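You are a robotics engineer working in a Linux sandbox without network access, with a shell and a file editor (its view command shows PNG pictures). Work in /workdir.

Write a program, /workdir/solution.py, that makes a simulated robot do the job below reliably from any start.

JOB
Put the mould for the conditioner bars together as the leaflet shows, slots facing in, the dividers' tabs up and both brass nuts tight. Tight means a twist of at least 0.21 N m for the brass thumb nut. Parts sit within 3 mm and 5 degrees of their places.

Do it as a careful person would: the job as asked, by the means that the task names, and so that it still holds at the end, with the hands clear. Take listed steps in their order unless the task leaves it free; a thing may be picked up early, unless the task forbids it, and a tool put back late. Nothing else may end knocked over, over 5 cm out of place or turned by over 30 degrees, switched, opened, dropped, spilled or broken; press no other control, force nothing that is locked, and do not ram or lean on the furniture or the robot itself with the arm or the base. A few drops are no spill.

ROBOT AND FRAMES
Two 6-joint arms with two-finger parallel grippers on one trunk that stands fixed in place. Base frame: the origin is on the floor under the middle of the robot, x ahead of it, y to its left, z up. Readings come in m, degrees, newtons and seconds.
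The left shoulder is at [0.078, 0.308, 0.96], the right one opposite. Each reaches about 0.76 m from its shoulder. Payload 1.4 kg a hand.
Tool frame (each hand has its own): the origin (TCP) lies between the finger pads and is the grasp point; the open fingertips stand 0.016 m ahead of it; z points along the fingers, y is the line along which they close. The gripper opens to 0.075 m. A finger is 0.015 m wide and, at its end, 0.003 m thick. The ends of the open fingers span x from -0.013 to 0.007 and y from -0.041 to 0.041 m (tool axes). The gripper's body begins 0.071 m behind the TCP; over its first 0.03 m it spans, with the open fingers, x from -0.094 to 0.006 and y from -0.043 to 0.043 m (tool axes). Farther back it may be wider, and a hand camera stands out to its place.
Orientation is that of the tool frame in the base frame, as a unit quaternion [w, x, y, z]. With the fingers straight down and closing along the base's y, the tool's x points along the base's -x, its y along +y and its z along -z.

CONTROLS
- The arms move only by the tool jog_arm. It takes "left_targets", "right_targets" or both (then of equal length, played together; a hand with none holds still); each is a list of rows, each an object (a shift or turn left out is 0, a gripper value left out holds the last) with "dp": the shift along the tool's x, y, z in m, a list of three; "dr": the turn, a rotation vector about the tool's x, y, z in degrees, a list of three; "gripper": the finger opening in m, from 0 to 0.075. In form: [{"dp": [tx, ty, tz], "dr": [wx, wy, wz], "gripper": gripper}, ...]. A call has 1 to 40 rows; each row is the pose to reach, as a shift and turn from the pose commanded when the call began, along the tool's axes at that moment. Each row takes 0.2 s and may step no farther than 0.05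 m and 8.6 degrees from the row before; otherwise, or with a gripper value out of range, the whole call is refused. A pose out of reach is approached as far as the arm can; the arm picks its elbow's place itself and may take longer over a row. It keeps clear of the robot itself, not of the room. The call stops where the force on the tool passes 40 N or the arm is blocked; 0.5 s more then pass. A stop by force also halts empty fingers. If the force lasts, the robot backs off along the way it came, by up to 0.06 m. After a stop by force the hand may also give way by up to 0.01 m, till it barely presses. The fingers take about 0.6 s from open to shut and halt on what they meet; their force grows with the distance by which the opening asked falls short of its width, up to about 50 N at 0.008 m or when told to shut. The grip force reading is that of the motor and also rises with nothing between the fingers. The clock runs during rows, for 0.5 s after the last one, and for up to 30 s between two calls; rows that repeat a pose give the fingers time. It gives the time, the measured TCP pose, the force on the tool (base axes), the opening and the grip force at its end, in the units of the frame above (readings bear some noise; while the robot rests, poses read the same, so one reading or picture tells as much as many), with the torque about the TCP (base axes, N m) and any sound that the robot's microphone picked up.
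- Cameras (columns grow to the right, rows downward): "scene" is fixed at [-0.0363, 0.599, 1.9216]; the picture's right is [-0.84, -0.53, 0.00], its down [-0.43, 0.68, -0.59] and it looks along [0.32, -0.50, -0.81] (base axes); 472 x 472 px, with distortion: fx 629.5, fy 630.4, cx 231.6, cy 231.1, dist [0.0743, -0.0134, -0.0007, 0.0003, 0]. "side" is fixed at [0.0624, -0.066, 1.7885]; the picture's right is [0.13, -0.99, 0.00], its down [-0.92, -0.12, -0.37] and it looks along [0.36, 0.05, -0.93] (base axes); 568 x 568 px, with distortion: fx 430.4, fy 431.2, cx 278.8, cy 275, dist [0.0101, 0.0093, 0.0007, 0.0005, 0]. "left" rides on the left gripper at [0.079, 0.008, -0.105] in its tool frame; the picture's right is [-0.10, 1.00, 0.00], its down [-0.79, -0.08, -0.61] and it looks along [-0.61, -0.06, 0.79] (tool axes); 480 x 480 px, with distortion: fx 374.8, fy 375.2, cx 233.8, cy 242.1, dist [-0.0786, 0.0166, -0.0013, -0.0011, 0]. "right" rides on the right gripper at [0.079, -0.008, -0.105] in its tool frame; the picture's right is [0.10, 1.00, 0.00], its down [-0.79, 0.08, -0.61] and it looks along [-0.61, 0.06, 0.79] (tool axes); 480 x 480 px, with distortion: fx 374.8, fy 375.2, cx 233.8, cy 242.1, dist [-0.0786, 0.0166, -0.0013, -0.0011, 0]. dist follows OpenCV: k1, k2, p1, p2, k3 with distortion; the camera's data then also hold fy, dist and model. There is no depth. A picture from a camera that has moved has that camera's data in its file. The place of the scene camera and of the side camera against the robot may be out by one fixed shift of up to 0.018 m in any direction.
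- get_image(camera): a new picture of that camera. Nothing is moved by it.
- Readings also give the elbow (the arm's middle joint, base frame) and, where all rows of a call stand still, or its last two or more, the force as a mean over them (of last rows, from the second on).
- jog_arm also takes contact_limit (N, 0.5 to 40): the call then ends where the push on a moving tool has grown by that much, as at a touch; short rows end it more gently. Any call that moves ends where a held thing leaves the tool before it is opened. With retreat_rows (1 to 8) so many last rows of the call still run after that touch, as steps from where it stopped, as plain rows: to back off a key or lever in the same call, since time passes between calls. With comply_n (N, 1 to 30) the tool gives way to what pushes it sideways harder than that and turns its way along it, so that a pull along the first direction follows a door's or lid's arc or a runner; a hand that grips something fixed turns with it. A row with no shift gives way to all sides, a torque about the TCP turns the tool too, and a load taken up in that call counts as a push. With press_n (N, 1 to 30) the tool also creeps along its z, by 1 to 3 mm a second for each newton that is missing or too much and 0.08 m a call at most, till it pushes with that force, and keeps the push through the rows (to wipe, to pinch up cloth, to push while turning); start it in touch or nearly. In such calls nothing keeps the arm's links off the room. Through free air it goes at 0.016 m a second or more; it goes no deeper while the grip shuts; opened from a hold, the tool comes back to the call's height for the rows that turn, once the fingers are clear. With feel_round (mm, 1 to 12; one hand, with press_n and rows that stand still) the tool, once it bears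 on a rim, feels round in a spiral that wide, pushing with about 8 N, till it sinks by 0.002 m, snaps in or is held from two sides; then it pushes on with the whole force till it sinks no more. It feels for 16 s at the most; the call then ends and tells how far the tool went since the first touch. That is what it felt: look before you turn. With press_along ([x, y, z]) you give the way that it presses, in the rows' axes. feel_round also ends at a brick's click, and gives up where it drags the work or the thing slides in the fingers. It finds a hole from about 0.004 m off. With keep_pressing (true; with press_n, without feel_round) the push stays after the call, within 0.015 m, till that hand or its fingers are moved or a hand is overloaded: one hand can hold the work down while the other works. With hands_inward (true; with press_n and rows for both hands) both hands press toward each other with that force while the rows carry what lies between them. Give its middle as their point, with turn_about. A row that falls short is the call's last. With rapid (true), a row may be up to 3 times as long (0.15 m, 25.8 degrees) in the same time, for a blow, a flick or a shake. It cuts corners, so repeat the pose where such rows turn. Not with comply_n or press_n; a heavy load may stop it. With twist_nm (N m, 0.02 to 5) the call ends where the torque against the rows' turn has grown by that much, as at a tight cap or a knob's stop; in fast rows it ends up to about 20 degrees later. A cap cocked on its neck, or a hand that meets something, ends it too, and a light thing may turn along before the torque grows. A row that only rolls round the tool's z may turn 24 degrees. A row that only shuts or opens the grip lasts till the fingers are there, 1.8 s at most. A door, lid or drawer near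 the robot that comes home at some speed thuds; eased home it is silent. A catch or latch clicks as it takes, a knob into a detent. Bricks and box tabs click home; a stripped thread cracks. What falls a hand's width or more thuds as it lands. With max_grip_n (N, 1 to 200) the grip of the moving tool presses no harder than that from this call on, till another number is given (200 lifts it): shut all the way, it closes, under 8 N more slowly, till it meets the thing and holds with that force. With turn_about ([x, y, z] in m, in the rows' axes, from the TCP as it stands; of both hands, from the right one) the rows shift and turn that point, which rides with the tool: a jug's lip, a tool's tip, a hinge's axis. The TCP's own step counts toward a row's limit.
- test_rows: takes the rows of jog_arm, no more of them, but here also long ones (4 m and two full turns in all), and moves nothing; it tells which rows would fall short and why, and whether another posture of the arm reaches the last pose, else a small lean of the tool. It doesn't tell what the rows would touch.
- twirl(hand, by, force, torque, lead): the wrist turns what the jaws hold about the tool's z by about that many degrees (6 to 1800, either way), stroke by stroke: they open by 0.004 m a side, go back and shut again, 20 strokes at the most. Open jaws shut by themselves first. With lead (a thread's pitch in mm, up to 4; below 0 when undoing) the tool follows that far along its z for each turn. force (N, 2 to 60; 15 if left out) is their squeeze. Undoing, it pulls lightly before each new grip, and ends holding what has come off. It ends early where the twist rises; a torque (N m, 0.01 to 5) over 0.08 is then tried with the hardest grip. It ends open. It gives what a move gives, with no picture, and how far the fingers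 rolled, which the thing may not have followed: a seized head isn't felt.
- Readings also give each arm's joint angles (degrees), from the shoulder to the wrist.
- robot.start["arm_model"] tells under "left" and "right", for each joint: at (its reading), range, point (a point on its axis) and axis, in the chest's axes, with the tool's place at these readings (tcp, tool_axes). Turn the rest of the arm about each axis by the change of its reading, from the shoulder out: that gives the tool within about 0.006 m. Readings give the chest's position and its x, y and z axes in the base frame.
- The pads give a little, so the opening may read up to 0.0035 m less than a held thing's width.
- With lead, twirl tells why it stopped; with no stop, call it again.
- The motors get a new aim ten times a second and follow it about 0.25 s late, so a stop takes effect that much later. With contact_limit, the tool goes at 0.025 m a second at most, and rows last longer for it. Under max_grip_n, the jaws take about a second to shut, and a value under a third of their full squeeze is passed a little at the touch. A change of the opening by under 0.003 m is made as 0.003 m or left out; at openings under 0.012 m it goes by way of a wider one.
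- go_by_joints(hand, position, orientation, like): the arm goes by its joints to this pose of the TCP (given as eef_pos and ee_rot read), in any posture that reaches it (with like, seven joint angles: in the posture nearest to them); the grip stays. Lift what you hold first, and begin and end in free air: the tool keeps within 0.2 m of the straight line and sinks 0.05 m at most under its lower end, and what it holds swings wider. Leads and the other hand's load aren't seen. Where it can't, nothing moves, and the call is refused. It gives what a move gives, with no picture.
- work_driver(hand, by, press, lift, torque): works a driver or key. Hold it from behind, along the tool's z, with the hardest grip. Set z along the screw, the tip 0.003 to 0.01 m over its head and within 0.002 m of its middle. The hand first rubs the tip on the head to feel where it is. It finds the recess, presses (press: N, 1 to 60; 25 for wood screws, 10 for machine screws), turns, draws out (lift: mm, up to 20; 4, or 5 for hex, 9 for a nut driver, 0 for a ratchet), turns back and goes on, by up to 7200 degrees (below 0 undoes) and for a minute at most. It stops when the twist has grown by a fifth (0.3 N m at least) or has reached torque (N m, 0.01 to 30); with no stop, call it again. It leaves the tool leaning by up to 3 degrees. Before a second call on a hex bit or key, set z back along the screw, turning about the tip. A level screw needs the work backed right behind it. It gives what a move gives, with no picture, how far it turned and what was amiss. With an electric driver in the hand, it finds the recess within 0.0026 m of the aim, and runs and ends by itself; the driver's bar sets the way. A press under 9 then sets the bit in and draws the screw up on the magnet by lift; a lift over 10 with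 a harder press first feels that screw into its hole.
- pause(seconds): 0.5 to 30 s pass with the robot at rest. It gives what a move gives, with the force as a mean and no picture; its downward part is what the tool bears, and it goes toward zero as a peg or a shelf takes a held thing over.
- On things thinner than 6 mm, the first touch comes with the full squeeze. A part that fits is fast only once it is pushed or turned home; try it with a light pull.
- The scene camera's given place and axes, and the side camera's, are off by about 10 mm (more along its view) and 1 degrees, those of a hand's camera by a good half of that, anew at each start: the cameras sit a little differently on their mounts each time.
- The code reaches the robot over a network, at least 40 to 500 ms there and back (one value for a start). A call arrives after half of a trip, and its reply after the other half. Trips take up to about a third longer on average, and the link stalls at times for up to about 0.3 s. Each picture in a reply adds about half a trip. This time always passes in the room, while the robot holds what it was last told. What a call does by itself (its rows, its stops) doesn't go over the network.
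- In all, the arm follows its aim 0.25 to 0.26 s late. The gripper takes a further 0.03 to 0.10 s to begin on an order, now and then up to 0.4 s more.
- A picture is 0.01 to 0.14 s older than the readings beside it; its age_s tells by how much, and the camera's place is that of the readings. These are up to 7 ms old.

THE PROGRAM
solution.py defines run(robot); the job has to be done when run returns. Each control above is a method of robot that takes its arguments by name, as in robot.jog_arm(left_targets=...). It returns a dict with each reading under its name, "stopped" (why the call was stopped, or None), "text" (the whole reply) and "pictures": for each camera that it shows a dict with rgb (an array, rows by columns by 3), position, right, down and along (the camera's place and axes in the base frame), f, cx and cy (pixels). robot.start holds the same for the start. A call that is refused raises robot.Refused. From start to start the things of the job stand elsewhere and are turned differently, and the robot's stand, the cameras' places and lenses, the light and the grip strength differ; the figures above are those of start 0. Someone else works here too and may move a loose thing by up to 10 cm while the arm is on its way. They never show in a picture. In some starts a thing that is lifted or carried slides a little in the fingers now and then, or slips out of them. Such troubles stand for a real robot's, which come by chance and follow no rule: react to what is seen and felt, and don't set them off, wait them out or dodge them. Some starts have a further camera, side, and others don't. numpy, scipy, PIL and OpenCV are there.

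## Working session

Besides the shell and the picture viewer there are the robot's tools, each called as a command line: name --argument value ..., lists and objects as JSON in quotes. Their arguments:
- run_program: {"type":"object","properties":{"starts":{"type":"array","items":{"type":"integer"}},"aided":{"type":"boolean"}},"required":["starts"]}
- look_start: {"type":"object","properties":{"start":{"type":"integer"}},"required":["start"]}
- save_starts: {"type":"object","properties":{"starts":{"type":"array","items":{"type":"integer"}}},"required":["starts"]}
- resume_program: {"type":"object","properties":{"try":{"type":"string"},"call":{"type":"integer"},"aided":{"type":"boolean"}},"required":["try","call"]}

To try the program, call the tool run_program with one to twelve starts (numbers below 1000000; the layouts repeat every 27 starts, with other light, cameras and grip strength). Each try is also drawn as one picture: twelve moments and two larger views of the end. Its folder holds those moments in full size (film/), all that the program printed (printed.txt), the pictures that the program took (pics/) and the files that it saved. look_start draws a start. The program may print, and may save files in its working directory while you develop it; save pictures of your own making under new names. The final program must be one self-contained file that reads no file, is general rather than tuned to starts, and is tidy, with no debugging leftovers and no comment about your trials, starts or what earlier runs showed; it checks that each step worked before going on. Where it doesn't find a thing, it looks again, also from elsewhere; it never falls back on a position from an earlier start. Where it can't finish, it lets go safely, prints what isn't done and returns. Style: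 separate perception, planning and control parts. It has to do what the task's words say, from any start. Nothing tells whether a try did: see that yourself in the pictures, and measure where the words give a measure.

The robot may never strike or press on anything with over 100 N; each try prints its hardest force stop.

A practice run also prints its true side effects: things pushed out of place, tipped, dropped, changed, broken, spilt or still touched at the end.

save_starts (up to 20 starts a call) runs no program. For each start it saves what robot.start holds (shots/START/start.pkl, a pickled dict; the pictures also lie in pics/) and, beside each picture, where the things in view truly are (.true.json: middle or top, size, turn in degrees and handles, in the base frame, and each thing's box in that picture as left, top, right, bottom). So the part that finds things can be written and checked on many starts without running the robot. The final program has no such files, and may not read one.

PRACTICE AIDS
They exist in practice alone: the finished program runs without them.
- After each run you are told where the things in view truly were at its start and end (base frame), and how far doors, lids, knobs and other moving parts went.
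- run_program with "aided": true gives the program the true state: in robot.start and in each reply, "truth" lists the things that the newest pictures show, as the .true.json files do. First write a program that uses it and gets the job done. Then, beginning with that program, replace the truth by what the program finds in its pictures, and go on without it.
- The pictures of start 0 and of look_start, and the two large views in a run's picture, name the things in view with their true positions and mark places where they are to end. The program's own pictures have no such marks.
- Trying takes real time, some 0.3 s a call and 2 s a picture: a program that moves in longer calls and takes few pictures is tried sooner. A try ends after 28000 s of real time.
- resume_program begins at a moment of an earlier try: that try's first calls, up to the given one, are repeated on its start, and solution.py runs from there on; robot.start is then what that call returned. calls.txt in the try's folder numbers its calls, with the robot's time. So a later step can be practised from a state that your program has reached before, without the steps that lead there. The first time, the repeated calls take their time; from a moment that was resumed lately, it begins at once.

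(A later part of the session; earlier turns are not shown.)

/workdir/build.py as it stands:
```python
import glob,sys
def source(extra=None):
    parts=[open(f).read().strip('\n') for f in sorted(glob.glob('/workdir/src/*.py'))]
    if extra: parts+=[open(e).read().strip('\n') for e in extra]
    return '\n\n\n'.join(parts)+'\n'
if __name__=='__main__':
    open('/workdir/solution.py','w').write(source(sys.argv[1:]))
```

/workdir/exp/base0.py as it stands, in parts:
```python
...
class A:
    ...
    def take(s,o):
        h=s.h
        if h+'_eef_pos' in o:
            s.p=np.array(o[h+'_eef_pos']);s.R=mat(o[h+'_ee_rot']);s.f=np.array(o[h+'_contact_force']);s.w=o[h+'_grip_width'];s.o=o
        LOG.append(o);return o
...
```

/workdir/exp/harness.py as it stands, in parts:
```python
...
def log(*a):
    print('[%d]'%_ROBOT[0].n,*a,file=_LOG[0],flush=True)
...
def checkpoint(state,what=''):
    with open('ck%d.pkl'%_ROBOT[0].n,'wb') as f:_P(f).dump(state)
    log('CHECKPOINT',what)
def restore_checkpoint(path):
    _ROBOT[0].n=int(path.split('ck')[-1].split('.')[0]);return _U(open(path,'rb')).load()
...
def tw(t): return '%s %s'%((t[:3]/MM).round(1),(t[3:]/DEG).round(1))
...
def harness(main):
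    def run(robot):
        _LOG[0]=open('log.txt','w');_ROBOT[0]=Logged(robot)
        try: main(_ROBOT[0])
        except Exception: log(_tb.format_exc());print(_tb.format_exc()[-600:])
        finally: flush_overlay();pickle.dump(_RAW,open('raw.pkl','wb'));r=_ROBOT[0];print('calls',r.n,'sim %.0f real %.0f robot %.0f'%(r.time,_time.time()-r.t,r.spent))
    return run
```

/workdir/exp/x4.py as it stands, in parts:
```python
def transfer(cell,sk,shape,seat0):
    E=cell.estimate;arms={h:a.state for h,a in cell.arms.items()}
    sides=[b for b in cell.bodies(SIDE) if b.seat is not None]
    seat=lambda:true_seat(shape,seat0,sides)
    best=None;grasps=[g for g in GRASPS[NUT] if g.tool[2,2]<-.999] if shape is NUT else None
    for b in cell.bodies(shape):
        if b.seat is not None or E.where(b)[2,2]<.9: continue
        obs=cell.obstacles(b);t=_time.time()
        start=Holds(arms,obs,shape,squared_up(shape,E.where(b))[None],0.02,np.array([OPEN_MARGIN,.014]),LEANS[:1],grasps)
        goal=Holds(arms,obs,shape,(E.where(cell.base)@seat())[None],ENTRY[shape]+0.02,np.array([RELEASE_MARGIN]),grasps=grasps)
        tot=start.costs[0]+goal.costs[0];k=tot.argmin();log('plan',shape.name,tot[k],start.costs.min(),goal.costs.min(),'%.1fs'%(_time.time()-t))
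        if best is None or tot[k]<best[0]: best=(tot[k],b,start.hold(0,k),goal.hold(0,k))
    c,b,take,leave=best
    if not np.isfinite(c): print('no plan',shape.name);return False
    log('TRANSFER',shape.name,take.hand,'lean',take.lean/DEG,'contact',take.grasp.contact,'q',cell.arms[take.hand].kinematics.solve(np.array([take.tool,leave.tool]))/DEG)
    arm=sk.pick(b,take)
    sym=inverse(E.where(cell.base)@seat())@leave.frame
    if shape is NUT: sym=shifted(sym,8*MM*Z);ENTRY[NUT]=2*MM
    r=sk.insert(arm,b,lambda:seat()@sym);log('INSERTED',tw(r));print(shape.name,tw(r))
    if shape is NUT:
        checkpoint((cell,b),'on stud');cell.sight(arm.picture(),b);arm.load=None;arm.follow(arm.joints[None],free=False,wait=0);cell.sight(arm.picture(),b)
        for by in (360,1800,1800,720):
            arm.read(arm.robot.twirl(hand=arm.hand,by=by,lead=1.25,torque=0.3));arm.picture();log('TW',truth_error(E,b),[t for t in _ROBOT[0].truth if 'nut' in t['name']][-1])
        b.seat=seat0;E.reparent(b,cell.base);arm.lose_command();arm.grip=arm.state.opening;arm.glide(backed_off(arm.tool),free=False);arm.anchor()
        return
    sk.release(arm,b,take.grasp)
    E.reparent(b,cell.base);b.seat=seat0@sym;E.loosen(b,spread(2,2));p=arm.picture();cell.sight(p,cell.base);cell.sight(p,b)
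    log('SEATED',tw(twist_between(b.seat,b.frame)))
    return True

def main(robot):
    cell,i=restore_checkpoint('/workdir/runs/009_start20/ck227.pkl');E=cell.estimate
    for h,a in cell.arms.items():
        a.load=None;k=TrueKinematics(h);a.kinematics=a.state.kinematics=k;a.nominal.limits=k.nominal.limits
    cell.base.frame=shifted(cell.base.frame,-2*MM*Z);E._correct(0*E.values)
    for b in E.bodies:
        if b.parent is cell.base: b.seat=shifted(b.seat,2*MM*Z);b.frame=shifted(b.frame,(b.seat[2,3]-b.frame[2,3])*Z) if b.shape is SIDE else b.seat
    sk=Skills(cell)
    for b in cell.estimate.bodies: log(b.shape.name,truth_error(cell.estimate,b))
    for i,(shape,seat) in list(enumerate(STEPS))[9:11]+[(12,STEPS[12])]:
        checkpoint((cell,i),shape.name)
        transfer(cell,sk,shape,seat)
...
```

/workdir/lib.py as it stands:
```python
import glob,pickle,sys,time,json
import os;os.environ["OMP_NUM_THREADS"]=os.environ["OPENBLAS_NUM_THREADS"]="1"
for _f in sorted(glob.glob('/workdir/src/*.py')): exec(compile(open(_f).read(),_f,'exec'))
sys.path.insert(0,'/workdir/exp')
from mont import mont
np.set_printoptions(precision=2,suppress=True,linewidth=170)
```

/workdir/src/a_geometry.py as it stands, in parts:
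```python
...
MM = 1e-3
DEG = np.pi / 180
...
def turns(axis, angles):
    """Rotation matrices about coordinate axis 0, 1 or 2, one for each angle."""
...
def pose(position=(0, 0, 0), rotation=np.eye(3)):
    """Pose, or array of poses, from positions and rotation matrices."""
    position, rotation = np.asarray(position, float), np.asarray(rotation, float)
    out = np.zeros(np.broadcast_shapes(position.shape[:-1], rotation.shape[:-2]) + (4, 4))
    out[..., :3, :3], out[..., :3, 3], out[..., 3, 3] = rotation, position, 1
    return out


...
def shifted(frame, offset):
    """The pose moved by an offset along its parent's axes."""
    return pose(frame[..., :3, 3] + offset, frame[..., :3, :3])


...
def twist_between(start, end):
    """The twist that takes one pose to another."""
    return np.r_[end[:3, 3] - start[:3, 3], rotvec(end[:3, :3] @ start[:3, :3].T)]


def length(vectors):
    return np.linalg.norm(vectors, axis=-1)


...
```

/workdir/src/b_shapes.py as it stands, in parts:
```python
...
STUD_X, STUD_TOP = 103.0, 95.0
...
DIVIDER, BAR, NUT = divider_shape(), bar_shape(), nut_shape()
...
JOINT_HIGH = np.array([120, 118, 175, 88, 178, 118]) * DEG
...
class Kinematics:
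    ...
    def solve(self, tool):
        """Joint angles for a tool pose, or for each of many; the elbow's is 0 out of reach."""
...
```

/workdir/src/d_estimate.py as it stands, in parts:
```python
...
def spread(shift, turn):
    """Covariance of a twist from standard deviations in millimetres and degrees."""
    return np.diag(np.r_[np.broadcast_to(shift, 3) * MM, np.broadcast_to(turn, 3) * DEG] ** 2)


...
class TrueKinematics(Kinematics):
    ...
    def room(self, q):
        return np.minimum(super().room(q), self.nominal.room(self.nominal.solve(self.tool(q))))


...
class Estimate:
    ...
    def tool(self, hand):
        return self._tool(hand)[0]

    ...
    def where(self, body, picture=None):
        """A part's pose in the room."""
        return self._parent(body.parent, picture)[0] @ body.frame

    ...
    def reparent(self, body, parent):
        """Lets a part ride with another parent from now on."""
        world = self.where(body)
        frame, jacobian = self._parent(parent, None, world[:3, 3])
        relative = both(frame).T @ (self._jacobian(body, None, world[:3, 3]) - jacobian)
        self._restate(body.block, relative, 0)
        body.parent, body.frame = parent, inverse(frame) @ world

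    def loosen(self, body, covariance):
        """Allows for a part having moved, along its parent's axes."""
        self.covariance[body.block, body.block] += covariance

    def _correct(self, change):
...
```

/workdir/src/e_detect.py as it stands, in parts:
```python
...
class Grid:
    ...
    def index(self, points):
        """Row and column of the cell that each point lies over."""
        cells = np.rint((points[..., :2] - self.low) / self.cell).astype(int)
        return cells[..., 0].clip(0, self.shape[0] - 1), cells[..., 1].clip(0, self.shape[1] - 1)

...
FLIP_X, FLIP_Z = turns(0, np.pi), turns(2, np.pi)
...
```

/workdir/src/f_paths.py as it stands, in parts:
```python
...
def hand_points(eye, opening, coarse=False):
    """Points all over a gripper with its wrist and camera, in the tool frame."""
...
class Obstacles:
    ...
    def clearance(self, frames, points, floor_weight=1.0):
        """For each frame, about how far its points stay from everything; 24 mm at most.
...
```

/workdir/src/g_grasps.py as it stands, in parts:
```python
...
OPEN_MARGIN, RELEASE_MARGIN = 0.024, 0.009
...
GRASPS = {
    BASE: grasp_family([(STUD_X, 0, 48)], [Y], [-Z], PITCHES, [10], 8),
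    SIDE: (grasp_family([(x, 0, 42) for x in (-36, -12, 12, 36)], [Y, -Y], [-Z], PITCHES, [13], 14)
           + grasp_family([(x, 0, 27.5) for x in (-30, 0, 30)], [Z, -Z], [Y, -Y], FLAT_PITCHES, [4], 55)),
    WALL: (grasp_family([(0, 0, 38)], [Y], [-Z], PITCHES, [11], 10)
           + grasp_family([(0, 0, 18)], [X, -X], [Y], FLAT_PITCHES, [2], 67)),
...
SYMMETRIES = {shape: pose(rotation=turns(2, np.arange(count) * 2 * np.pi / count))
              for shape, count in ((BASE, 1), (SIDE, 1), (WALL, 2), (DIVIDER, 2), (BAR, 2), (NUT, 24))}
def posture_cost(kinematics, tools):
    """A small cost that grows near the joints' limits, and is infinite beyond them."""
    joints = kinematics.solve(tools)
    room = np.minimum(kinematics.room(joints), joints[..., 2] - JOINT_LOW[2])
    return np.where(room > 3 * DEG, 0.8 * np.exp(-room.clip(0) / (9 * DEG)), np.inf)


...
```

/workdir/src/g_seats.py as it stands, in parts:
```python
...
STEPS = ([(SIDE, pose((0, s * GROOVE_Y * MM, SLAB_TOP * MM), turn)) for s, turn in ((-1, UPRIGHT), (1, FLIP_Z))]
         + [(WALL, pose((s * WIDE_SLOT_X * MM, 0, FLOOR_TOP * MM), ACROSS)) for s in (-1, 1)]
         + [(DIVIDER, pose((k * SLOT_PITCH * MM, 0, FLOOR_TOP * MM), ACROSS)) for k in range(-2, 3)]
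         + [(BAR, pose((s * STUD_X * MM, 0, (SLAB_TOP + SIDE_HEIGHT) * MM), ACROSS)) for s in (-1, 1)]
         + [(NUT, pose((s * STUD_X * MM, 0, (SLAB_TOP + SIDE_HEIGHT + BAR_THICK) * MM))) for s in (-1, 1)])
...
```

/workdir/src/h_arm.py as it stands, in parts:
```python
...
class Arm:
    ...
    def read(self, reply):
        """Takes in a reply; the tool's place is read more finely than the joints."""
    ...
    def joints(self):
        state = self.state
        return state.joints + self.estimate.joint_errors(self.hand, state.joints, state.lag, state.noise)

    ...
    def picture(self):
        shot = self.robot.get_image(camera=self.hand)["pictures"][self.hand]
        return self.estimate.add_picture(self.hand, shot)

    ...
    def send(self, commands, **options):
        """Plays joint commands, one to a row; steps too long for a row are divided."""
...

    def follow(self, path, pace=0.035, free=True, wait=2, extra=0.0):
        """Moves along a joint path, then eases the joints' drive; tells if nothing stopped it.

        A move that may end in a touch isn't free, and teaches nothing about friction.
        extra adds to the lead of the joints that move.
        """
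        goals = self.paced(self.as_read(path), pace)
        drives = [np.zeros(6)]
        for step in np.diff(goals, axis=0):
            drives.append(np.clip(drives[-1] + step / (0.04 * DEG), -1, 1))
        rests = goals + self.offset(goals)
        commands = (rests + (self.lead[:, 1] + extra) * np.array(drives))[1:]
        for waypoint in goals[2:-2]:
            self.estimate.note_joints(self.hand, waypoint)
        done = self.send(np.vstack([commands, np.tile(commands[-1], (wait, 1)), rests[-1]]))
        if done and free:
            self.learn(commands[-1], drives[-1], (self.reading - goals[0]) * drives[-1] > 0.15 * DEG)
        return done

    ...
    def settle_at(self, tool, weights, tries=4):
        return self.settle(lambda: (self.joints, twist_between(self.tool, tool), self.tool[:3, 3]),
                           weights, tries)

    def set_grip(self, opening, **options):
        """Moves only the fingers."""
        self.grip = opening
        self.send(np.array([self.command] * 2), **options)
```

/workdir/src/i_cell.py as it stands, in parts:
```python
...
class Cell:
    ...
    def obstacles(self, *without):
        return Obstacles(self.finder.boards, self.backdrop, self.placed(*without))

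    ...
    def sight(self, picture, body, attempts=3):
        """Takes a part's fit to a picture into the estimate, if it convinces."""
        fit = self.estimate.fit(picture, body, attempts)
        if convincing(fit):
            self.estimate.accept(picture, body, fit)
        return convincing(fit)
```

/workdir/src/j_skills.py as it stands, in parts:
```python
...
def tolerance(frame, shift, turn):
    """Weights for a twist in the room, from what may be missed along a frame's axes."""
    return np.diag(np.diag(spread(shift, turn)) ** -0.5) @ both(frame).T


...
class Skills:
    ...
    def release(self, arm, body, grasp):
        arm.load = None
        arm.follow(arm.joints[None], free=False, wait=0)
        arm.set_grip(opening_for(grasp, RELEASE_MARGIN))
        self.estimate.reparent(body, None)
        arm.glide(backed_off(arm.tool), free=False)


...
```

resume_program --try "009_start20" --call 227 --aided true

```text
start 20: the program ran to its end; ended at 582 s after 31 calls; force stops 0; side effects: mould nut1 is still touched; picture: runs/015_start20/film.png
truly, at the start (base frame, m): mould base middle [0.465, -0.021, 0.787], turned 83.0 degrees; slotted side middle [0.626, 0.385, 0.775], turned 95.0 degrees; end wall middle [0.563, -0.256, 0.771], turned -85.0 degrees; clamp bar middle [0.466, 0.398, 0.757], turned 70.0 degrees; slotted side middle [0.58, 0.366, 0.775], turned 98.0 degrees; end wall middle [0.569, -0.325, 0.771], turned -85.0 degrees; clamp bar middle [0.352, 0.297, 0.754], turned 143.0 degrees; pink divider middle [0.415, -0.229, 0.783], turned -85.0 degrees; pink divider middle [0.419, -0.278, 0.783], turned -85.0 degrees; pink divider middle [0.424, -0.328, 0.783], turned -85.0 degrees; pink divider middle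 [0.428, -0.378, 0.783], turned -85.0 degrees; pink divider middle [0.433, -0.428, 0.783], turned -85.0 degrees; brass thumb nut middle [0.357, 0.162, 0.752], turned -71.0 degrees; brass thumb nut middle [0.424, 0.173, 0.758], turned 24.0 degrees; parts board middle [0.509, 0.304, 0.744], turned -85.0 degrees; parts board middle [0.483, -0.323, 0.751], turned -85.0 degrees
truly, at the end (base frame, m): mould base middle [0.465, -0.021, 0.787], turned 83.0 degrees; slotted side middle [0.43, -0.017, 0.788], turned 83.0 degrees; end wall middle [0.456, -0.096, 0.792], turned -97.0 degrees; clamp bar middle [0.466, 0.398, 0.757], turned 70.0 degrees; slotted side middle [0.501, -0.026, 0.788], turned -97.0 degrees; end wall middle [0.475, 0.053, 0.792], turned -97.0 degrees; clamp bar middle [0.352, 0.297, 0.754], turned 143.0 degrees; pink divider middle [0.462, -0.045, 0.804], turned -97.0 degrees; pink divider middle [0.46, -0.069, 0.804], turned -97.0 degrees; pink divider middle [0.471, 0.027, 0.804], turned -97.0 degrees; pink divider middle [0.468, 0.002, 0.804], turned -97.0 degrees; pink divider middle [0.465, -0.021, 0.804], turned -97.0 degrees; brass thumb nut middle [0.357, 0.162, 0.752], turned -71.0 degrees; brass thumb nut middle [0.476, 0.08, 0.869], turned -38.0 degrees; parts board middle [0.509, 0.305, 0.744], turned -85.0 degrees; parts board middle [0.483, -0.323, 0.751], turned -85.0 degrees
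no plan clamp bar
no plan clamp bar
nut [-0.2 -0.   0.8] [-0.1 -0.   0.7]
calls 258 sim 582 real 677 robot 674
```

```bash
cd /workdir && sed -n '19,200p' runs/015_start20/log.txt | grep -v "sight side\|sight base" | sed "s/\[{'name.*//; s/{'name': 'brass thumb nut', //; s/'size.*'yaw'/yaw/" | cut -c1-620; tail -14 runs/015_start20/calls.txt | tr '\n' ';'
```

```text
[227] holder 
[227] CHECKPOINT clamp bar
[227] plan clamp bar inf 0.018596544299366954 1.0618603015732593 0.1s
[227] plan clamp bar inf 0.0133967152488839 1.0618603015732593 0.1s
[227] CHECKPOINT clamp bar
[227] plan clamp bar inf 0.018596544299366954 inf 0.1s
[227] plan clamp bar inf 0.0133967152488839 inf 0.1s
[227] CHECKPOINT nut
[227] plan nut 0.27596250760721286 0.01643454662270839 0.2595279609845045 0.0s
[227] TRANSFER nut left lean 0.0 contact [0.   0.   0.01] q [[ 13.62  42.67  96.07  41.82  89.87  57.89]
 [ 33.32  48.39  66.5   65.25  89.89 -93.43]]
[228]    follow r d [-77.35 -37.52  38.65  11.57 -13.91 -72.51] miss [ 0.16 -0.42 -0.18 -0.08  0.05  0.12] [ 1.4 -0.   2.7] [-0.4 -0.5  0. ] F [0.4, -0.6, 0.3] w 0.0126
[229]    follow l d [ 49.94  23.61   1.34 -23.52  -0.06  84.03] miss [-0.04 -0.07 -0.18 -0.18 -0.89 -0.13] [ 1.4 -2.7  1.6] [-1.  -0.2 -0.1] F [1.3, 0.0, -0.3] w 0.0519
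[230]   sight nut True n 94 e0.85 col0.88 con0.46 s0.8 shift [1.3 0.5 0.2] [ 0.  -0.2  0.4] est-true [ 1.   2.5 -1.5] yaw -25.0 tilt 0/0
[231]    follow l d [0.   0.   0.   0.35 1.06 0.  ] miss [ 0.02 -0.09  0.09 -0.09 -0.15  0.04] [-0.1 -0.6  0.3] [-0.2 -0.1  0. ] F [-0.7, 0.2, -1.8] w 0.0519
[231]   settle [-0.7  3.5 -1.5] [1.  0.1 0.2] -> [ 0.1  0.7 -1.3] [0.  0.1 0.2] 0.3
[232]    follow l d [-0.1   5.19  2.99 -8.07 -0.01  0.05] miss [ 0.02 -0.26 -0.25  0.07 -0.01  0.03] [ 2.2 -0.7  2.5] [-0.1 -0.4  0. ] F [-0.4, -0.4, 0.7] w 0.0519
[233]    follow l d [0.67 0.   0.   0.46 1.68 0.41] miss [-0.16  0.05 -0.02 -0.02 -0.38  0.09] [ 0.2 -0.1 -0. ] [-0.4  0.1  0.3] F [-1.5, 0.4, -0.4] w 0.0519
[233]   settle [-2.2  0.7 -2.5] [ 0.1  0.4 -0. ] -> [-0.4  0.1 -1.6] [-1.3  0.3 -0. ] 0.9
[234]   grip 0.0 -> 0.0265 26.3 moved [0.3 0.1 0.1] [-0. -0.  0.]
[235]    follow l d [ 0.   -3.48 -1.75  5.22  0.    0.  ] miss [-0.11 -0.36  0.16 -0.3  -0.08 -0.  ] [1.4 0.2 1.6] [-0.2 -0.5  0.1] F [1.0, 0.1, -0.3] w 0.0265
[236]   sight nut True n 74 e0.63 col0.96 con0.47 s0.7 shift [-1.1 -1.2  0.6] [-0.  0. -0.] est-true [ 1.5  0.3 -1.2] yaw 18.3 tilt 1/1
[237]    follow l d [  19.2     8.36  -32.93   24.82   -2.37 -151.82] miss [ 0.01 -0.41  0.18 -0.11 -0.14  0.13] [-0.2 -0.5  2.3] [-0.3 -0.2  0.1] F [0.1, -0.4, -1.7] w 0.0265
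[238]   sight nut True n 74 e0.77 col0.94 con0.64 s0.7 shift [0.3 0.3 0.3] [ 0.2 -0.4 -0. ] est-true [ 1.  -0.1 -0.3] yaw 18.2 tilt 0/1
[239]    follow l d [-0.17  0.55  2.97 -3.9  -0.39 -0.15] miss [ 0.01 -0.47 -0.06 -0.02 -0.24 -0.19] [ 0.7 -1.4  3.8] [-0.5 -0.3 -0.2] F [-1.2, 0.2, -0.6] w 0.0265
[240]   sight nut True n 74 e0.75 col0.94 con0.69 s0.2 shift [0. 0. 0.] [ 0.  -0.1  0.1] est-true [ 0.8  0.  -0.3] yaw 18.0 tilt 1/2
[241]    follow l d [0.   0.   0.   0.   0.   0.85] miss [ 0.01  0.08 -0.17  0.07 -0.1   0.02] [ 0.1 -0.6  0.1] [-0.1  0.   0. ] F [-1.1, 0.4, -1.2] w 0.0265
[242]    follow l d [0.   0.   0.   0.   0.18 0.45] miss [ 0.01 -0.03  0.01  0.03 -0.   -0.15] [-0.1 -0.   0.2] [ 0.   0.  -0.2] F [-2.1, 1.3, -1.6] w 0.0265
[242]   settle [-0.5  0.6  0. ] [0.1 0.2 0.2] -> [0.1 0.  0. ] [-0.   0.2 -0.9] 0.3
[243]   sight nut True n 74 e0.75 col0.94 con0.64 s0.1 shift [ 0. -0.  0.] [-0.1  0.   0. ] est-true [ 0.4  0.1 -1. ] yaw 18.2 tilt 1/2
[243]   settle [-0.1 -0.6  0. ] [-0.1  0.3 -0.9] -> [-0.1 -0.6  0. ] [-0.1  0.3 -0.9] 1.0
[244]    follow l d [0.   2.29 0.   0.   0.   0.  ] miss [ 0.03 -0.72 -0.06 -0.03 -0.31  0.07] [ 0.8 -1.9  5.6] [-0.7 -0.5  0. ] F [0.4, 0.2, -0.3] w 0.0265
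[245]    follow l d [-0.07  0.11  0.41 -0.4   0.06 -1.07] miss [-0.01 -0.12 -0.43  0.48 -0.07  0.66] [-0.2 -0.   2.8] [-0.1 -0.   0.7] F [-1.0, 0.6, 0.3] w 0.0265
[245] INSERTED [-0.2 -0.   0.8] [-0.1 -0.   0.7]
[245] CHECKPOINT on stud
[246]   sight nut True n 74 e0.85 col0.95 con0.72 s1.4 shift [ 0.   0.  -0.1] [ 0.3 -0.2 -0.1] est-true [ 0.8  1.  -0. ] yaw 11.7 tilt 0/0
[247]    follow l d [0. 0. 0. 0. 0. 0.] miss [ 0.04  0.06 -0.08  0.07 -0.09  0.1 ] [-0.4 -0.5 -0.2] [-0.   0.1  0.1] F [1.2, -1.0, 0.8] w 0.0265
[248]   sight nut True n 74 e0.87 col0.97 con0.73 s0.9 shift [ 0.  0. -0.] [ 0.2 -0.1 -0.1] est-true [0.6 0.5 0.1] yaw 11.6 tilt 0/0
[249]    REPLY twirl {'hand': 'left', 'by': 360, 'lead': 1.25, 'torque': 0.3} time_s: 493.2 | left_eef_pos: [0.4767, 0.0677, 0.8329] | left_ee_rot: [0.045, 0.957, 0.285, -0.028] | left_contact_force: [0.4, -0.8, 0.5] | left_mean force: [1.45, -0.8, 0.85] | left_moment: [-0.01, -0.03, 0.07] | left_grip_width: 0.0746 | left_grip_force: 0.0 | left_joint angles: [31.9, 45.5, 0.0, 74.2, 58.6, 84.2, -114.9] | fingers rolled: 65.0 | strokes: 3
[250] TW est-true [  1.4  -6.  -21.4] yaw 45.4 tilt 3/0 'centre': [0.477, 0.08, 0.842], yaw: 170.0, 'tilt': 0, 'foot_top_z': [0.832, 0.852]}
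[251]    REPLY twirl {'hand': 'left', 'by': 1800, 'lead': 1.25, 'torque': 0.3} time_s: 523.6 | left_eef_pos: [0.4796, 0.0762, 0.8209] | left_ee_rot: [0.035, 0.925, 0.377, -0.038] | left_contact_force: [3.9, -1.7, 0.2] | left_moment: [0.02, -0.02, 0.05] | left_grip_width: 0.0241 | left_grip_force: 12.0 | left_joint angles: [31.2, 48.8, 0.0, 70.9, 59.6, 84.2, -104.4] | fingers rolled: 3.0 | strokes: 3 | stopped: the arm has no room for the strokes
[252] TW est-true [  3.9   2.4 -33.2] yaw 49.5 tilt 2/0 'centre': [0.477, 0.08, 0.842], yaw: 177.0, 'tilt': 0, 'foot_top_z': [0.832, 0.852]}
[253]    REPLY twirl {'hand': 'left', 'by': 1800, 'lead': 1.25, 'torque': 0.3} time_s: 550.4 | left_eef_pos: [0.4857, 0.0805, 0.8119] | left_ee_rot: [0.037, 0.947, 0.319, -0.022] | left_contact_force: [2.5, -1.3, -0.3] | left_moment: [-0.02, -0.07, -0.02] | left_grip_width: 0.0226 | left_grip_force: 13.9 | left_joint angles: [30.5, 48.1, 0.0, 74.5, 55.8, 85.3, -112.2] | fingers rolled: 3.0 | strokes: 3 | stopped: the arm has no room for the strokes
[254] TW est-true [ 10.4   7.  -42.5] yaw 15.5 tilt 2/0 'centre': [0.477, 0.08, 0.842], yaw: -156.0, 'tilt': 0, 'foot_top_z': [0.832, 0.852]}
[255]    REPLY twirl {'hand': 'left', 'by': 720, 'lead': 1.25, 'torque': 0.3} time_s: 579.0 | left_eef_pos: [0.4873, 0.0838, 0.8041] | left_ee_rot: [0.029, 0.916, 0.399, -0.023] | left_contact_force: [3.9, -1.8, 0.3] | left_moment: [-0.06, 0.04, 0.05] | left_grip_width: 0.0224 | left_grip_force: 14.5 | left_joint angles: [30.6, 50.7, 0.0, 71.6, 56.5, 85.9, -102.3] | fingers rolled: 4.0 | strokes: 3 | stopped: the arm has no room for the strokes
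[256] TW est-true [ 10.6  10.  -50.8] yaw 86.2 tilt 1/0 'centre': [0.478, 0.08, 0.843], yaw: -37.0, 'tilt': 0, 'foot_top_z': [0.833, 0.853]}
[257]    follow l d [-0.19 -3.06 -5.    8.07 -0.   -0.19] miss [ 0.01 -1.05  1.07 -0.29 -0.29 -1.48] [-1.5 -0.4  3.4] [-0.4 -0.1 -1.5] F [-0.1, -0.6, -0.8] w 0.025
245 426.7 s jog_arm;246 426.8 s get_image;247 427.9 s jog_arm;248 427.9 s get_image;249 493.2 s twirl;250 493.2 s get_image;251 523.6 s twirl;252 523.7 s get_image;253 550.4 s twirl;254 550.5 s get_image;255 579.0 s twirl;256 579.0 s get_image;257 581.4 s jog_arm;258 582.2 s go_by_joints;
```

```bash
cd /workdir && cat > t27.py <<'EOF'
exec(open('ck.py').read().split("if __name__")[0])
cell,i=restore_checkpoint('/workdir/runs/015_start20/ck227.pkl');E=cell.estimate
obs=cell.obstacles()
for shape,seat in STEPS[9:11]:
  for g in GRASPS[BAR]:
    if g.tool[2,2]>-.9 : continue
    T=(E.where(cell.base)@seat@SYMMETRIES[BAR])@g.tool
    print((g.tool[:3,3]/MM),[posture_cost(a.kinematics,T) for a in cell.arms.values()],[obs.clearance(T,hand_points(E.arms['left'].eye,o))/MM for o in (.034,.039,.043)])
EOF
python t27.py
```

```text
[-3.08  0.   13.46] [array([inf, inf]), array([inf,  0.])] [array([2., 2.]), array([0., 0.]), array([-4.23, -2.85])]
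[-4.1   0.   16.28] [array([inf, inf]), array([inf,  0.])] [array([2., 2.]), array([0., 0.]), array([-1.41, -0.03])]
[-1.56  0.   13.86] [array([inf, inf]), array([ inf, 0.01])] [array([2., 2.]), array([0., 0.]), array([-3.5 , -2.42])]
[-2.08  0.   16.82] [array([inf, inf]), array([ inf, 0.01])] [array([2., 2.]), array([0.  , 0.54]), array([-0.55,  0.  ])]
[ 0.  0. 14.] [array([inf, inf]), array([ inf, 0.05])] [array([2. , 1.7]), array([0., 0.]), array([-2.53, -2.34])]
[ 0.  0. 17.] [array([inf, inf]), array([ inf, 0.05])] [array([2., 2.]), array([0.47, 0.66]), array([0.47, 0.51])]
[ 1.56  0.   13.86] [array([inf, inf]), array([ inf, 0.36])] [array([2. , 1.4]), array([0., 0.]), array([-2.34, -3.09])]
[ 2.08  0.   16.82] [array([inf, inf]), array([ inf, 0.39])] [array([2., 2.]), array([0.62, 0.  ]), array([ 0.  , -0.14])]
[ 3.08  0.   13.46] [array([inf, inf]), array([inf, inf])] [array([1.21, 0.77]), array([-1.56, -2.13]), array([-2.19, -3.82])]
[ 4.1   0.   16.28] [array([inf, inf]), array([inf, inf])] [array([2., 2.]), array([0.64, 0.  ]), array([ 0., -1.])]
[-3.08  0.   13.46] [array([inf,  0.]), array([inf, inf])] [array([2.  , 1.75]), array([-0.14, -2.86]), array([-2.9 , -4.22])]
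[-4.1   0.   16.28] [array([inf,  0.]), array([inf, inf])] [array([2., 2.]), array([ 0.  , -0.04]), array([-0.08, -1.4 ])]
[-1.56  0.   13.86] [array([ inf, 0.02]), array([inf, inf])] [array([1.17, 2.  ]), array([-0.76, -1.68]), array([-2.42, -3.49])]
[-2.08  0.   16.82] [array([ inf, 0.02]), array([inf, inf])] [array([2., 2.]), array([0., 0.]), array([ 0.  , -0.53])]
[ 0.  0. 14.] [array([ inf, 0.45]), array([inf, inf])] [array([2., 2.]), array([-0.35, -0.3 ]), array([-2.54, -2.5 ])]
[ 0.  0. 17.] [array([ inf, 0.49]), array([inf, inf])] [array([2., 2.]), array([0.46, 0.5 ]), array([0.46, 0.5 ])]
[ 1.56  0.   13.86] [array([inf, inf]), array([inf, inf])] [array([1.47, 2.  ]), array([-1.3,  0. ]), array([-3.08, -2.47])]
[ 2.08  0.   16.82] [array([inf, inf]), array([inf, inf])] [array([2., 2.]), array([0., 0.]), array([-0.12,  0.  ])]
[ 3.08  0.   13.46] [array([inf, inf]), array([inf, inf])] [array([0., 2.]), array([-2.12,  0.  ]), array([-3.81, -2.14])]
[ 4.1   0.   16.28] [array([inf, inf]), array([inf, inf])] [array([2., 2.]), array([0., 0.]), array([-0.99, -0.52])]
```

```bash
cd /workdir && python - <<'EOF'
s=open('src/h_arm.py').read()
s=s.replace("def follow(self, path, pace=0.035, free=True, wait=2, extra=0.0):","def follow(self, path, pace=0.035, free=True, wait=2, extra=0.0, ease=True, **options):")
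s=s.replace("done = self.send(np.vstack([commands, np.tile(commands[-1], (wait, 1)), rests[-1]]))","done = self.send(np.vstack([commands] + [commands[-1]] * wait + [rests[-1]] * ease), **options)")
open('src/h_arm.py','w').write(s)
x=open('exp/x4.py').read()
x=x.replace("np.array([RELEASE_MARGIN]),grasps","np.array([.002]),grasps")
a=x.index("        checkpoint((cell,b),'on stud')");b=x.index("    sk.release(arm,b,take.grasp)")
x=x[:a]+"        checkpoint((cell,b),'on stud');screw(cell,arm,b);return\n"+x[b:]
x=x.replace("[9:11]+[(12,STEPS[12])]:","[10:11]+[(12,STEPS[12])]:")
x=x.replace("    log('SEATED',tw(twist_between(b.seat,b.frame)))","    log('SEATED',tw(twist_between(b.seat,b.frame)));b.frame=b.seat")
x=x.replace("def main(robot):",'''def stroke(arm,tool,sink=0.):
    angles=np.arange(0,720,4)*DEG
    tools=tool@pose(rotation=turns(2,angles));ok=arm.kinematics.room(arm.kinematics.solve(tools))>5*DEG
    runs=np.split(np.arange(len(ok)),np.flatnonzero(np.diff(ok))+1);run=max((r for r in runs if ok[r[0]]),key=len)
    return tools[run]
def screw(cell,arm,b,n=7):
    E=cell.estimate;h=arm.hand;k=arm.kinematics
    arm.load=None;arm.follow(arm.joints[None],free=False,wait=0);E.reparent(b,cell.base);arm.set_grip(.046)
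    def show():
        p=arm.picture();E.loosen(b,spread((.3,.3,1),(.3,.3,1)));cell.sight(p,cell.base);cell.sight(p,b);t=min([t for t in _ROBOT[0].truth if 'nut' in t['name']],key=lambda t:length(t['centre']-E.where(b)[:3,3]));log('NUT',t['centre'],t['yaw'],t['tilt'],'z est',b.frame[2,3]/MM)
    for i in range(n):
        show()
        tool=E.where(cell.base)@pose((STUD_X*MM,0,b.frame[2,3]+.021),FLIP_X);T=stroke(arm,tool);Q=k.solve(T)
        j=abs(Q[:,5]-arm.joints[5]).argmin()
        arm.follow(Q[:j+1][::-1],pace=.04);log('M back',arm.reply[h+'_moment'])
        arm.settle_at(T[0],tolerance(T[0],(2,2,2),(3,3,20)),tries=2)
        arm.set_grip(0.,max_grip_n=12)
        ok=arm.follow(k.solve(shifted(T,-.008*Z)),pace=.04,free=False,ease=False,twist_nm=.15);log('STROKE',len(T)*4,ok,arm.reply[h+'_moment'],arm.reply[h+'_contact_force'],'lag',(arm.command-arm.reading)/DEG,arm.reply['time_s'])
        if not ok: checkpoint((cell,b),'stopped');show();break
        arm.follow(arm.joints[None],free=False,wait=0);arm.set_grip(.046)
    show();checkpoint((cell,b),'end')
def main(robot):''')
open('exp/x4.py','w').write(x)
EOF
python build.py exp/harness.py exp/x4.py; python -c "import solution"
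```

```text
(no output)
```

resume_program --try "009_start20" --call 227 --aided true

```text
start 20: the program ran to its end; ended at 560 s after 88 calls; force stops 0; side effects: none; picture: runs/016_start20/film.png
truly, at the start (base frame, m): mould base middle [0.465, -0.021, 0.787], turned 83.0 degrees; slotted side middle [0.626, 0.385, 0.775], turned 95.0 degrees; end wall middle [0.563, -0.256, 0.771], turned -85.0 degrees; clamp bar middle [0.466, 0.398, 0.757], turned 70.0 degrees; slotted side middle [0.58, 0.366, 0.775], turned 98.0 degrees; end wall middle [0.569, -0.325, 0.771], turned -85.0 degrees; clamp bar middle [0.352, 0.297, 0.754], turned 143.0 degrees; pink divider middle [0.415, -0.229, 0.783], turned -85.0 degrees; pink divider middle [0.419, -0.278, 0.783], turned -85.0 degrees; pink divider middle [0.424, -0.328, 0.783], turned -85.0 degrees; pink divider middle [0.428, -0.378, 0.783], turned -85.0 degrees; pink divider middle [0.433, -0.428, 0.783], turned -85.0 degrees; brass thumb nut middle [0.357, 0.162, 0.752], turned -71.0 degrees; brass thumb nut middle [0.424, 0.173, 0.758], turned 24.0 degrees; parts board middle [0.509, 0.304, 0.744], turned -85.0 degrees; parts board middle [0.483, -0.323, 0.751], turned -85.0 degrees
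truly, at the end (base frame, m): mould base middle [0.465, -0.021, 0.787], turned 83.0 degrees; slotted side middle [0.429, -0.017, 0.788], turned 83.0 degrees; end wall middle [0.456, -0.096, 0.792], turned -97.0 degrees; clamp bar middle [0.477, 0.08, 0.816], turned 83.0 degrees; slotted side middle [0.501, -0.026, 0.788], turned -97.0 degrees; end wall middle [0.474, 0.054, 0.792], turned -97.0 degrees; clamp bar middle [0.352, 0.297, 0.754], turned 143.0 degrees; pink divider middle [0.462, -0.045, 0.804], turned -97.0 degrees; pink divider middle [0.459, -0.069, 0.804], turned -97.0 degrees; pink divider middle [0.471, 0.026, 0.804], turned -97.0 degrees; pink divider middle [0.467, 0.002, 0.804], turned -97.0 degrees; pink divider middle [0.465, -0.022, 0.804], turned -97.0 degrees; brass thumb nut middle [0.357, 0.162, 0.752], turned -71.0 degrees; brass thumb nut middle [0.477, 0.08, 0.841], turned 57.0 degrees; parts board middle [0.509, 0.305, 0.744], turned -85.0 degrees; parts board middle [0.483, -0.323, 0.751], turned -85.0 degrees
clamp bar [-1.  -0.3  1.1] [-0.2  0.2 -0. ]
nut [ 0.5 -0.1  0.8] [ 0.1 -0.2  0.4]
calls 315 sim 559 real 562 robot 555
```

```bash
cd /workdir && sed -n '20,300p' runs/016_start20/log.txt | grep  "sight clamp\|NUT\|STROKE\|REPLY\|M back\|SEATED\|INSERT\|grip\|TRANSFER" | cut -c1-200; python ck.py 016_start20 $(ls runs/016_start20/ov | sed 's/.pkl//' | awk 'NR==1||NR==3||NR==6||NR==11||NR==13||NR==18')
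```

```text
[227] TRANSFER clamp bar left lean 0.0 contact [0.   0.   0.01] q [[-12.89  43.22  92.18  36.47  84.78 -32.7 ]
[230]   sight clamp bar True n165 e0.91 col0.99 con0.92 s1.0 shift [ 0.5 -0.7  0.6] [ 0.2  0.2 -0. ] est-true [1.  2.3 0.3] yaw -0.2 tilt 1/0
[235]   grip 0.0 -> 0.0335 20.7 moved [ 0.2 -0.2  0.1] [ 0. -0. -0.]
[237]   sight clamp bar True n134 e0.79 col0.99 con0.94 s0.3 shift [ 0.2 -0.1  0. ] [ 0.4 -0.1  0.2] est-true [ 1.1  1.5 -0. ] yaw -0.3 tilt 1/0
[239]   sight clamp bar True n134 e0.76 col0.99 con0.93 s0.2 shift [ 0.   0.  -0.1] [ 0.  -0.1 -0. ] est-true [ 1.2  0.6 -1.8] yaw -0.0 tilt 0/1
[241]   sight clamp bar True n134 e0.76 col1.00 con0.94 s0.3 shift [-0.  -0.   0.1] [0.  0.1 0. ] est-true [ 1.2  0.4 -1.9] yaw 0.1 tilt 1/2
[246]   sight clamp bar True n134 e0.79 col0.99 con0.95 s0.1 shift [-0.   0.   0.1] [-0.  0. -0.] est-true [ 0.8 -0.1 -1.6] yaw -0.1 tilt 1/1
[249] INSERTED [-1.  -0.3  1.1] [-0.2  0.2 -0. ]
[251]   grip 0.043000000000000003 -> 0.0435 0.1 moved [-0.  -0.2 -0.1] [ 0. -0. -0.]
[253]   sight clamp bar True n157 e0.81 col1.00 con0.80 s0.3 shift [-0.3 -0.1 -0.1] [ 0.5 -0.2 -0. ] est-true [ 0.9  0.8 -1.2] yaw 0.2 tilt 0/0
[253] SEATED [-0.3  1.2  1.2] [ 0.  -0.3  0. ]
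[253] TRANSFER nut left lean 0.0 contact [0.   0.   0.01] q [[ 13.57  42.55  96.28  41.73  89.86  58.72]
[258]   grip 0.0 -> 0.027 25.8 moved [-0.  -0.2  0.1] [-0.1  0.   0. ]
[268] INSERTED [ 0.5 -0.1  0.8] [ 0.1 -0.2  0.4]
[270]   grip 0.046 -> 0.0457 0.1 moved [ 0.2  0.1 -0.1] [-0. -0.  0.]
[271] NUT [0.477, 0.08, 0.842] -138.0 0 z est 94.01647531053041
[272] M back [-0.04, 0.02, 0.01]
[273]   grip 0.0 -> 0.0269 11.5 moved [-0.3  0.2 -0.1] [0.  0.1 0. ]
[274] STROKE 80 True [0.11, 0.06, 0.06] [-4.5, 0.5, 1.7] lag [ 0.25  1.85 -0.77 -0.12  0.84 -1.24] 474.5
[276]   grip 0.046 -> 0.0457 0.0 moved [ 0.1 -0.1  0.1] [-0. -0. -0.]
[277] NUT [0.477, 0.08, 0.842] 147.0 0 z est 93.51794050183541
[278] M back [-0.01, 0.0, -0.02]
[279]   grip 0.0 -> 0.0275 12.1 moved [0.1 0.4 0. ] [0.  0.  0.1]
[280] STROKE 80 True [-0.02, 0.02, 0.1] [-5.8, 3.0, 0.2] lag [ 0.36  1.41 -0.18 -0.37  0.33 -0.95] 487.9
[282]   grip 0.046 -> 0.0456 0.1 moved [-0.7  0.3  0.9] [-0.   0.2  0. ]
[283] NUT [0.477, 0.08, 0.842] 72.0 0 z est 93.51431118375415
[284] M back [0.02, 0.04, -0.01]
[285]   grip 0.0 -> 0.0269 11.8 moved [0.5 0.2 0. ] [ 0.1 -0.1  0. ]
[286] STROKE 80 True [-0.04, 0.0, 0.09] [-6.3, 1.9, 0.6] lag [ 0.28  1.99 -1.4   0.59  0.73 -0.84] 501.1
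[288]   grip 0.046 -> 0.0459 0.0 moved [-0.2  0.5 -0. ] [-0.1  0.1  0.1]
[289] NUT [0.477, 0.08, 0.842] -4.0 0 z est 93.28461098101887
[290] M back [-0.01, -0.01, 0.02]
[291]   grip 0.0 -> 0.0275 11.9 moved [ 0.1 -0.2 -0.1] [ 0.1 -0.1 -0.1]
[292] STROKE 80 True [-0.07, -0.02, 0.01] [-5.5, 2.9, 0.3] lag [ 0.25  1.36  0.08 -0.51  0.65 -1.06] 514.0
[294]   grip 0.046 -> 0.0456 0.1 moved [-0.5  0.6 -0.9] [-0.   0.2  0.1]
[295] NUT [0.477, 0.08, 0.841] -79.0 0 z est 92.83590878267118
[296] M back [-0.02, 0.01, -0.01]
[297]   grip 0.0 -> 0.0269 10.2 moved [-0.3  0.2 -0.1] [ 0.   0.1 -0.1]
[298] STROKE 80 True [0.04, 0.08, 0.03] [-5.2, 2.1, 0.3] lag [ 0.28  1.62 -0.38 -0.36  0.85 -1.15] 527.1
[300]   grip 0.046 -> 0.0459 0.0 moved [-0.3  0.2 -0.8] [0.  0.1 0. ]
[301] NUT [0.477, 0.08, 0.841] -153.0 0 z est 92.69338358227316
[302] M back [-0.02, -0.02, 0.01]
[303]   grip 0.0 -> 0.0275 11.6 moved [ 0.6 -0.2  0.2] [-0.1 -0.2 -0. ]
[304] STROKE 80 True [0.01, 0.06, 0.05] [-4.1, 2.0, 0.9] lag [ 0.35  1.79 -0.52 -0.18  0.27 -0.98] 540.9
[306]   grip 0.046 -> 0.0466 0.0 moved [-0.7  0.2 -0.2] [ 0.1  0.1 -0. ]
[307] NUT [0.477, 0.08, 0.841] 131.0 0 z est 92.55101523434638
[308] M back [0.02, -0.01, 0.0]
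[311]   grip 0.0 -> 0.027 8.3 moved [ 0.7 -0.2  0.2] [ 0.  -0.2 -0. ]
[312] STROKE 80 True [-0.05, -0.01, 0.04] [-6.3, 2.4, -0.3] lag [ 0.23  1.55 -0.48 -0.02  0.55 -1.05] 557.3
[314]   grip 0.046 -> 0.0459 0.0 moved [-0.7  0.   0.3] [ 0.1  0.1 -0. ]
[315] NUT [0.477, 0.08, 0.841] 57.0 0 z est 92.37316572410575
```

View /workdir/v/a.png

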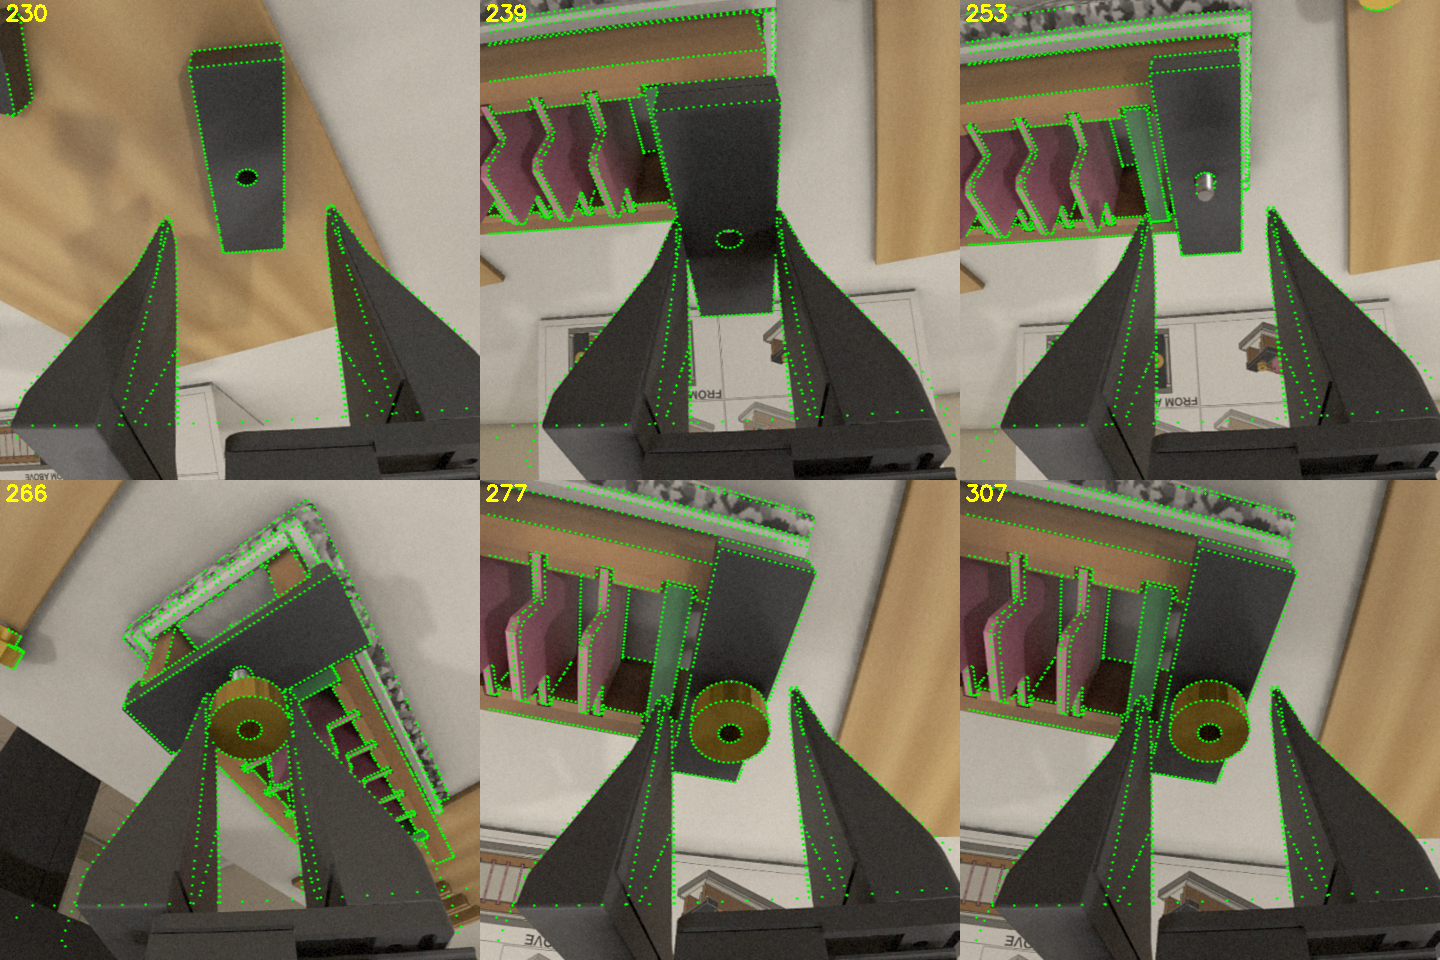

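```bash
cd /workdir && python - <<'EOF'
x=open('exp/x4.py').read()
x=x[:x.index("def main(robot):")]
x=x.replace("    arm.load=None;arm.follow(arm.joints[None],free=False,wait=0);E.reparent(b,cell.base);arm.set_grip(.046)\n","")
x=x.replace("        if not ok: checkpoint((cell,b),'stopped');show();break\n","        if not ok or arm.reply[h+'_moment'][2]>.25 or abs(arm.command-arm.reading)[5]>2.5*DEG: checkpoint((cell,b),'stopped');break\n")
x=x.replace("        show()\n        tool","        show();checkpoint((cell,b))\n        tool")
x+='''
def main(robot):
    global JOINT_LOW
    cell,b=restore_checkpoint('/workdir/runs/016_start20/ck315.pkl');E=cell.estimate
    JOINT_LOW=JOINT_LOW-12*DEG*(np.arange(6)==2);arm=cell.arms['left']
    for k in (arm.nominal,arm.kinematics.nominal): k.limits=np.array([JOINT_LOW,JOINT_HIGH])
    E._correct(0*E.values)
    screw(cell,arm,b,16)
run=harness(main)
'''
open('exp/x5.py','w').write(x)
EOF
python build.py exp/harness.py exp/x5.py; python -c "import solution"
```

```text
(no output)
```

resume_program --try "016_start20" --call 315 --aided true

```text
start 20: the program ran to its end; ended at 784 s after 97 calls; force stops 0; side effects: none; picture: runs/017_start20/film.png
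truly, at the start (base frame, m): mould base middle [0.465, -0.021, 0.787], turned 83.0 degrees; slotted side middle [0.626, 0.385, 0.775], turned 95.0 degrees; end wall middle [0.563, -0.256, 0.771], turned -85.0 degrees; clamp bar middle [0.466, 0.398, 0.757], turned 70.0 degrees; slotted side middle [0.58, 0.366, 0.775], turned 98.0 degrees; end wall middle [0.569, -0.325, 0.771], turned -85.0 degrees; clamp bar middle [0.352, 0.297, 0.754], turned 143.0 degrees; pink divider middle [0.415, -0.229, 0.783], turned -85.0 degrees; pink divider middle [0.419, -0.278, 0.783], turned -85.0 degrees; pink divider middle [0.424, -0.328, 0.783], turned -85.0 degrees; pink divider middle [0.428, -0.378, 0.783], turned -85.0 degrees; pink divider middle [0.433, -0.428, 0.783], turned -85.0 degrees; brass thumb nut middle [0.357, 0.162, 0.752], turned -71.0 degrees; brass thumb nut middle [0.424, 0.173, 0.758], turned 24.0 degrees; parts board middle [0.509, 0.304, 0.744], turned -85.0 degrees; parts board middle [0.483, -0.323, 0.751], turned -85.0 degrees
truly, at the end (base frame, m): mould base middle [0.465, -0.021, 0.787], turned 83.0 degrees; slotted side middle [0.429, -0.017, 0.788], turned 83.0 degrees; end wall middle [0.456, -0.096, 0.792], turned -97.0 degrees; clamp bar middle [0.477, 0.08, 0.816], turned 83.0 degrees; slotted side middle [0.501, -0.026, 0.788], turned -97.0 degrees; end wall middle [0.474, 0.054, 0.792], turned -97.0 degrees; clamp bar middle [0.352, 0.297, 0.754], turned 143.0 degrees; pink divider middle [0.462, -0.045, 0.804], turned -97.0 degrees; pink divider middle [0.459, -0.069, 0.804], turned -97.0 degrees; pink divider middle [0.471, 0.027, 0.804], turned -97.0 degrees; pink divider middle [0.467, 0.002, 0.804], turned -97.0 degrees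; pink divider middle [0.465, -0.022, 0.804], turned -97.0 degrees; brass thumb nut middle [0.357, 0.162, 0.752], turned -71.0 degrees; brass thumb nut middle [0.477, 0.08, 0.835], turned 4.0 degrees; parts board middle [0.509, 0.305, 0.744], turned -85.0 degrees; parts board middle [0.483, -0.323, 0.751], turned -85.0 degrees
calls 412 sim 784 real 874 robot 869
```

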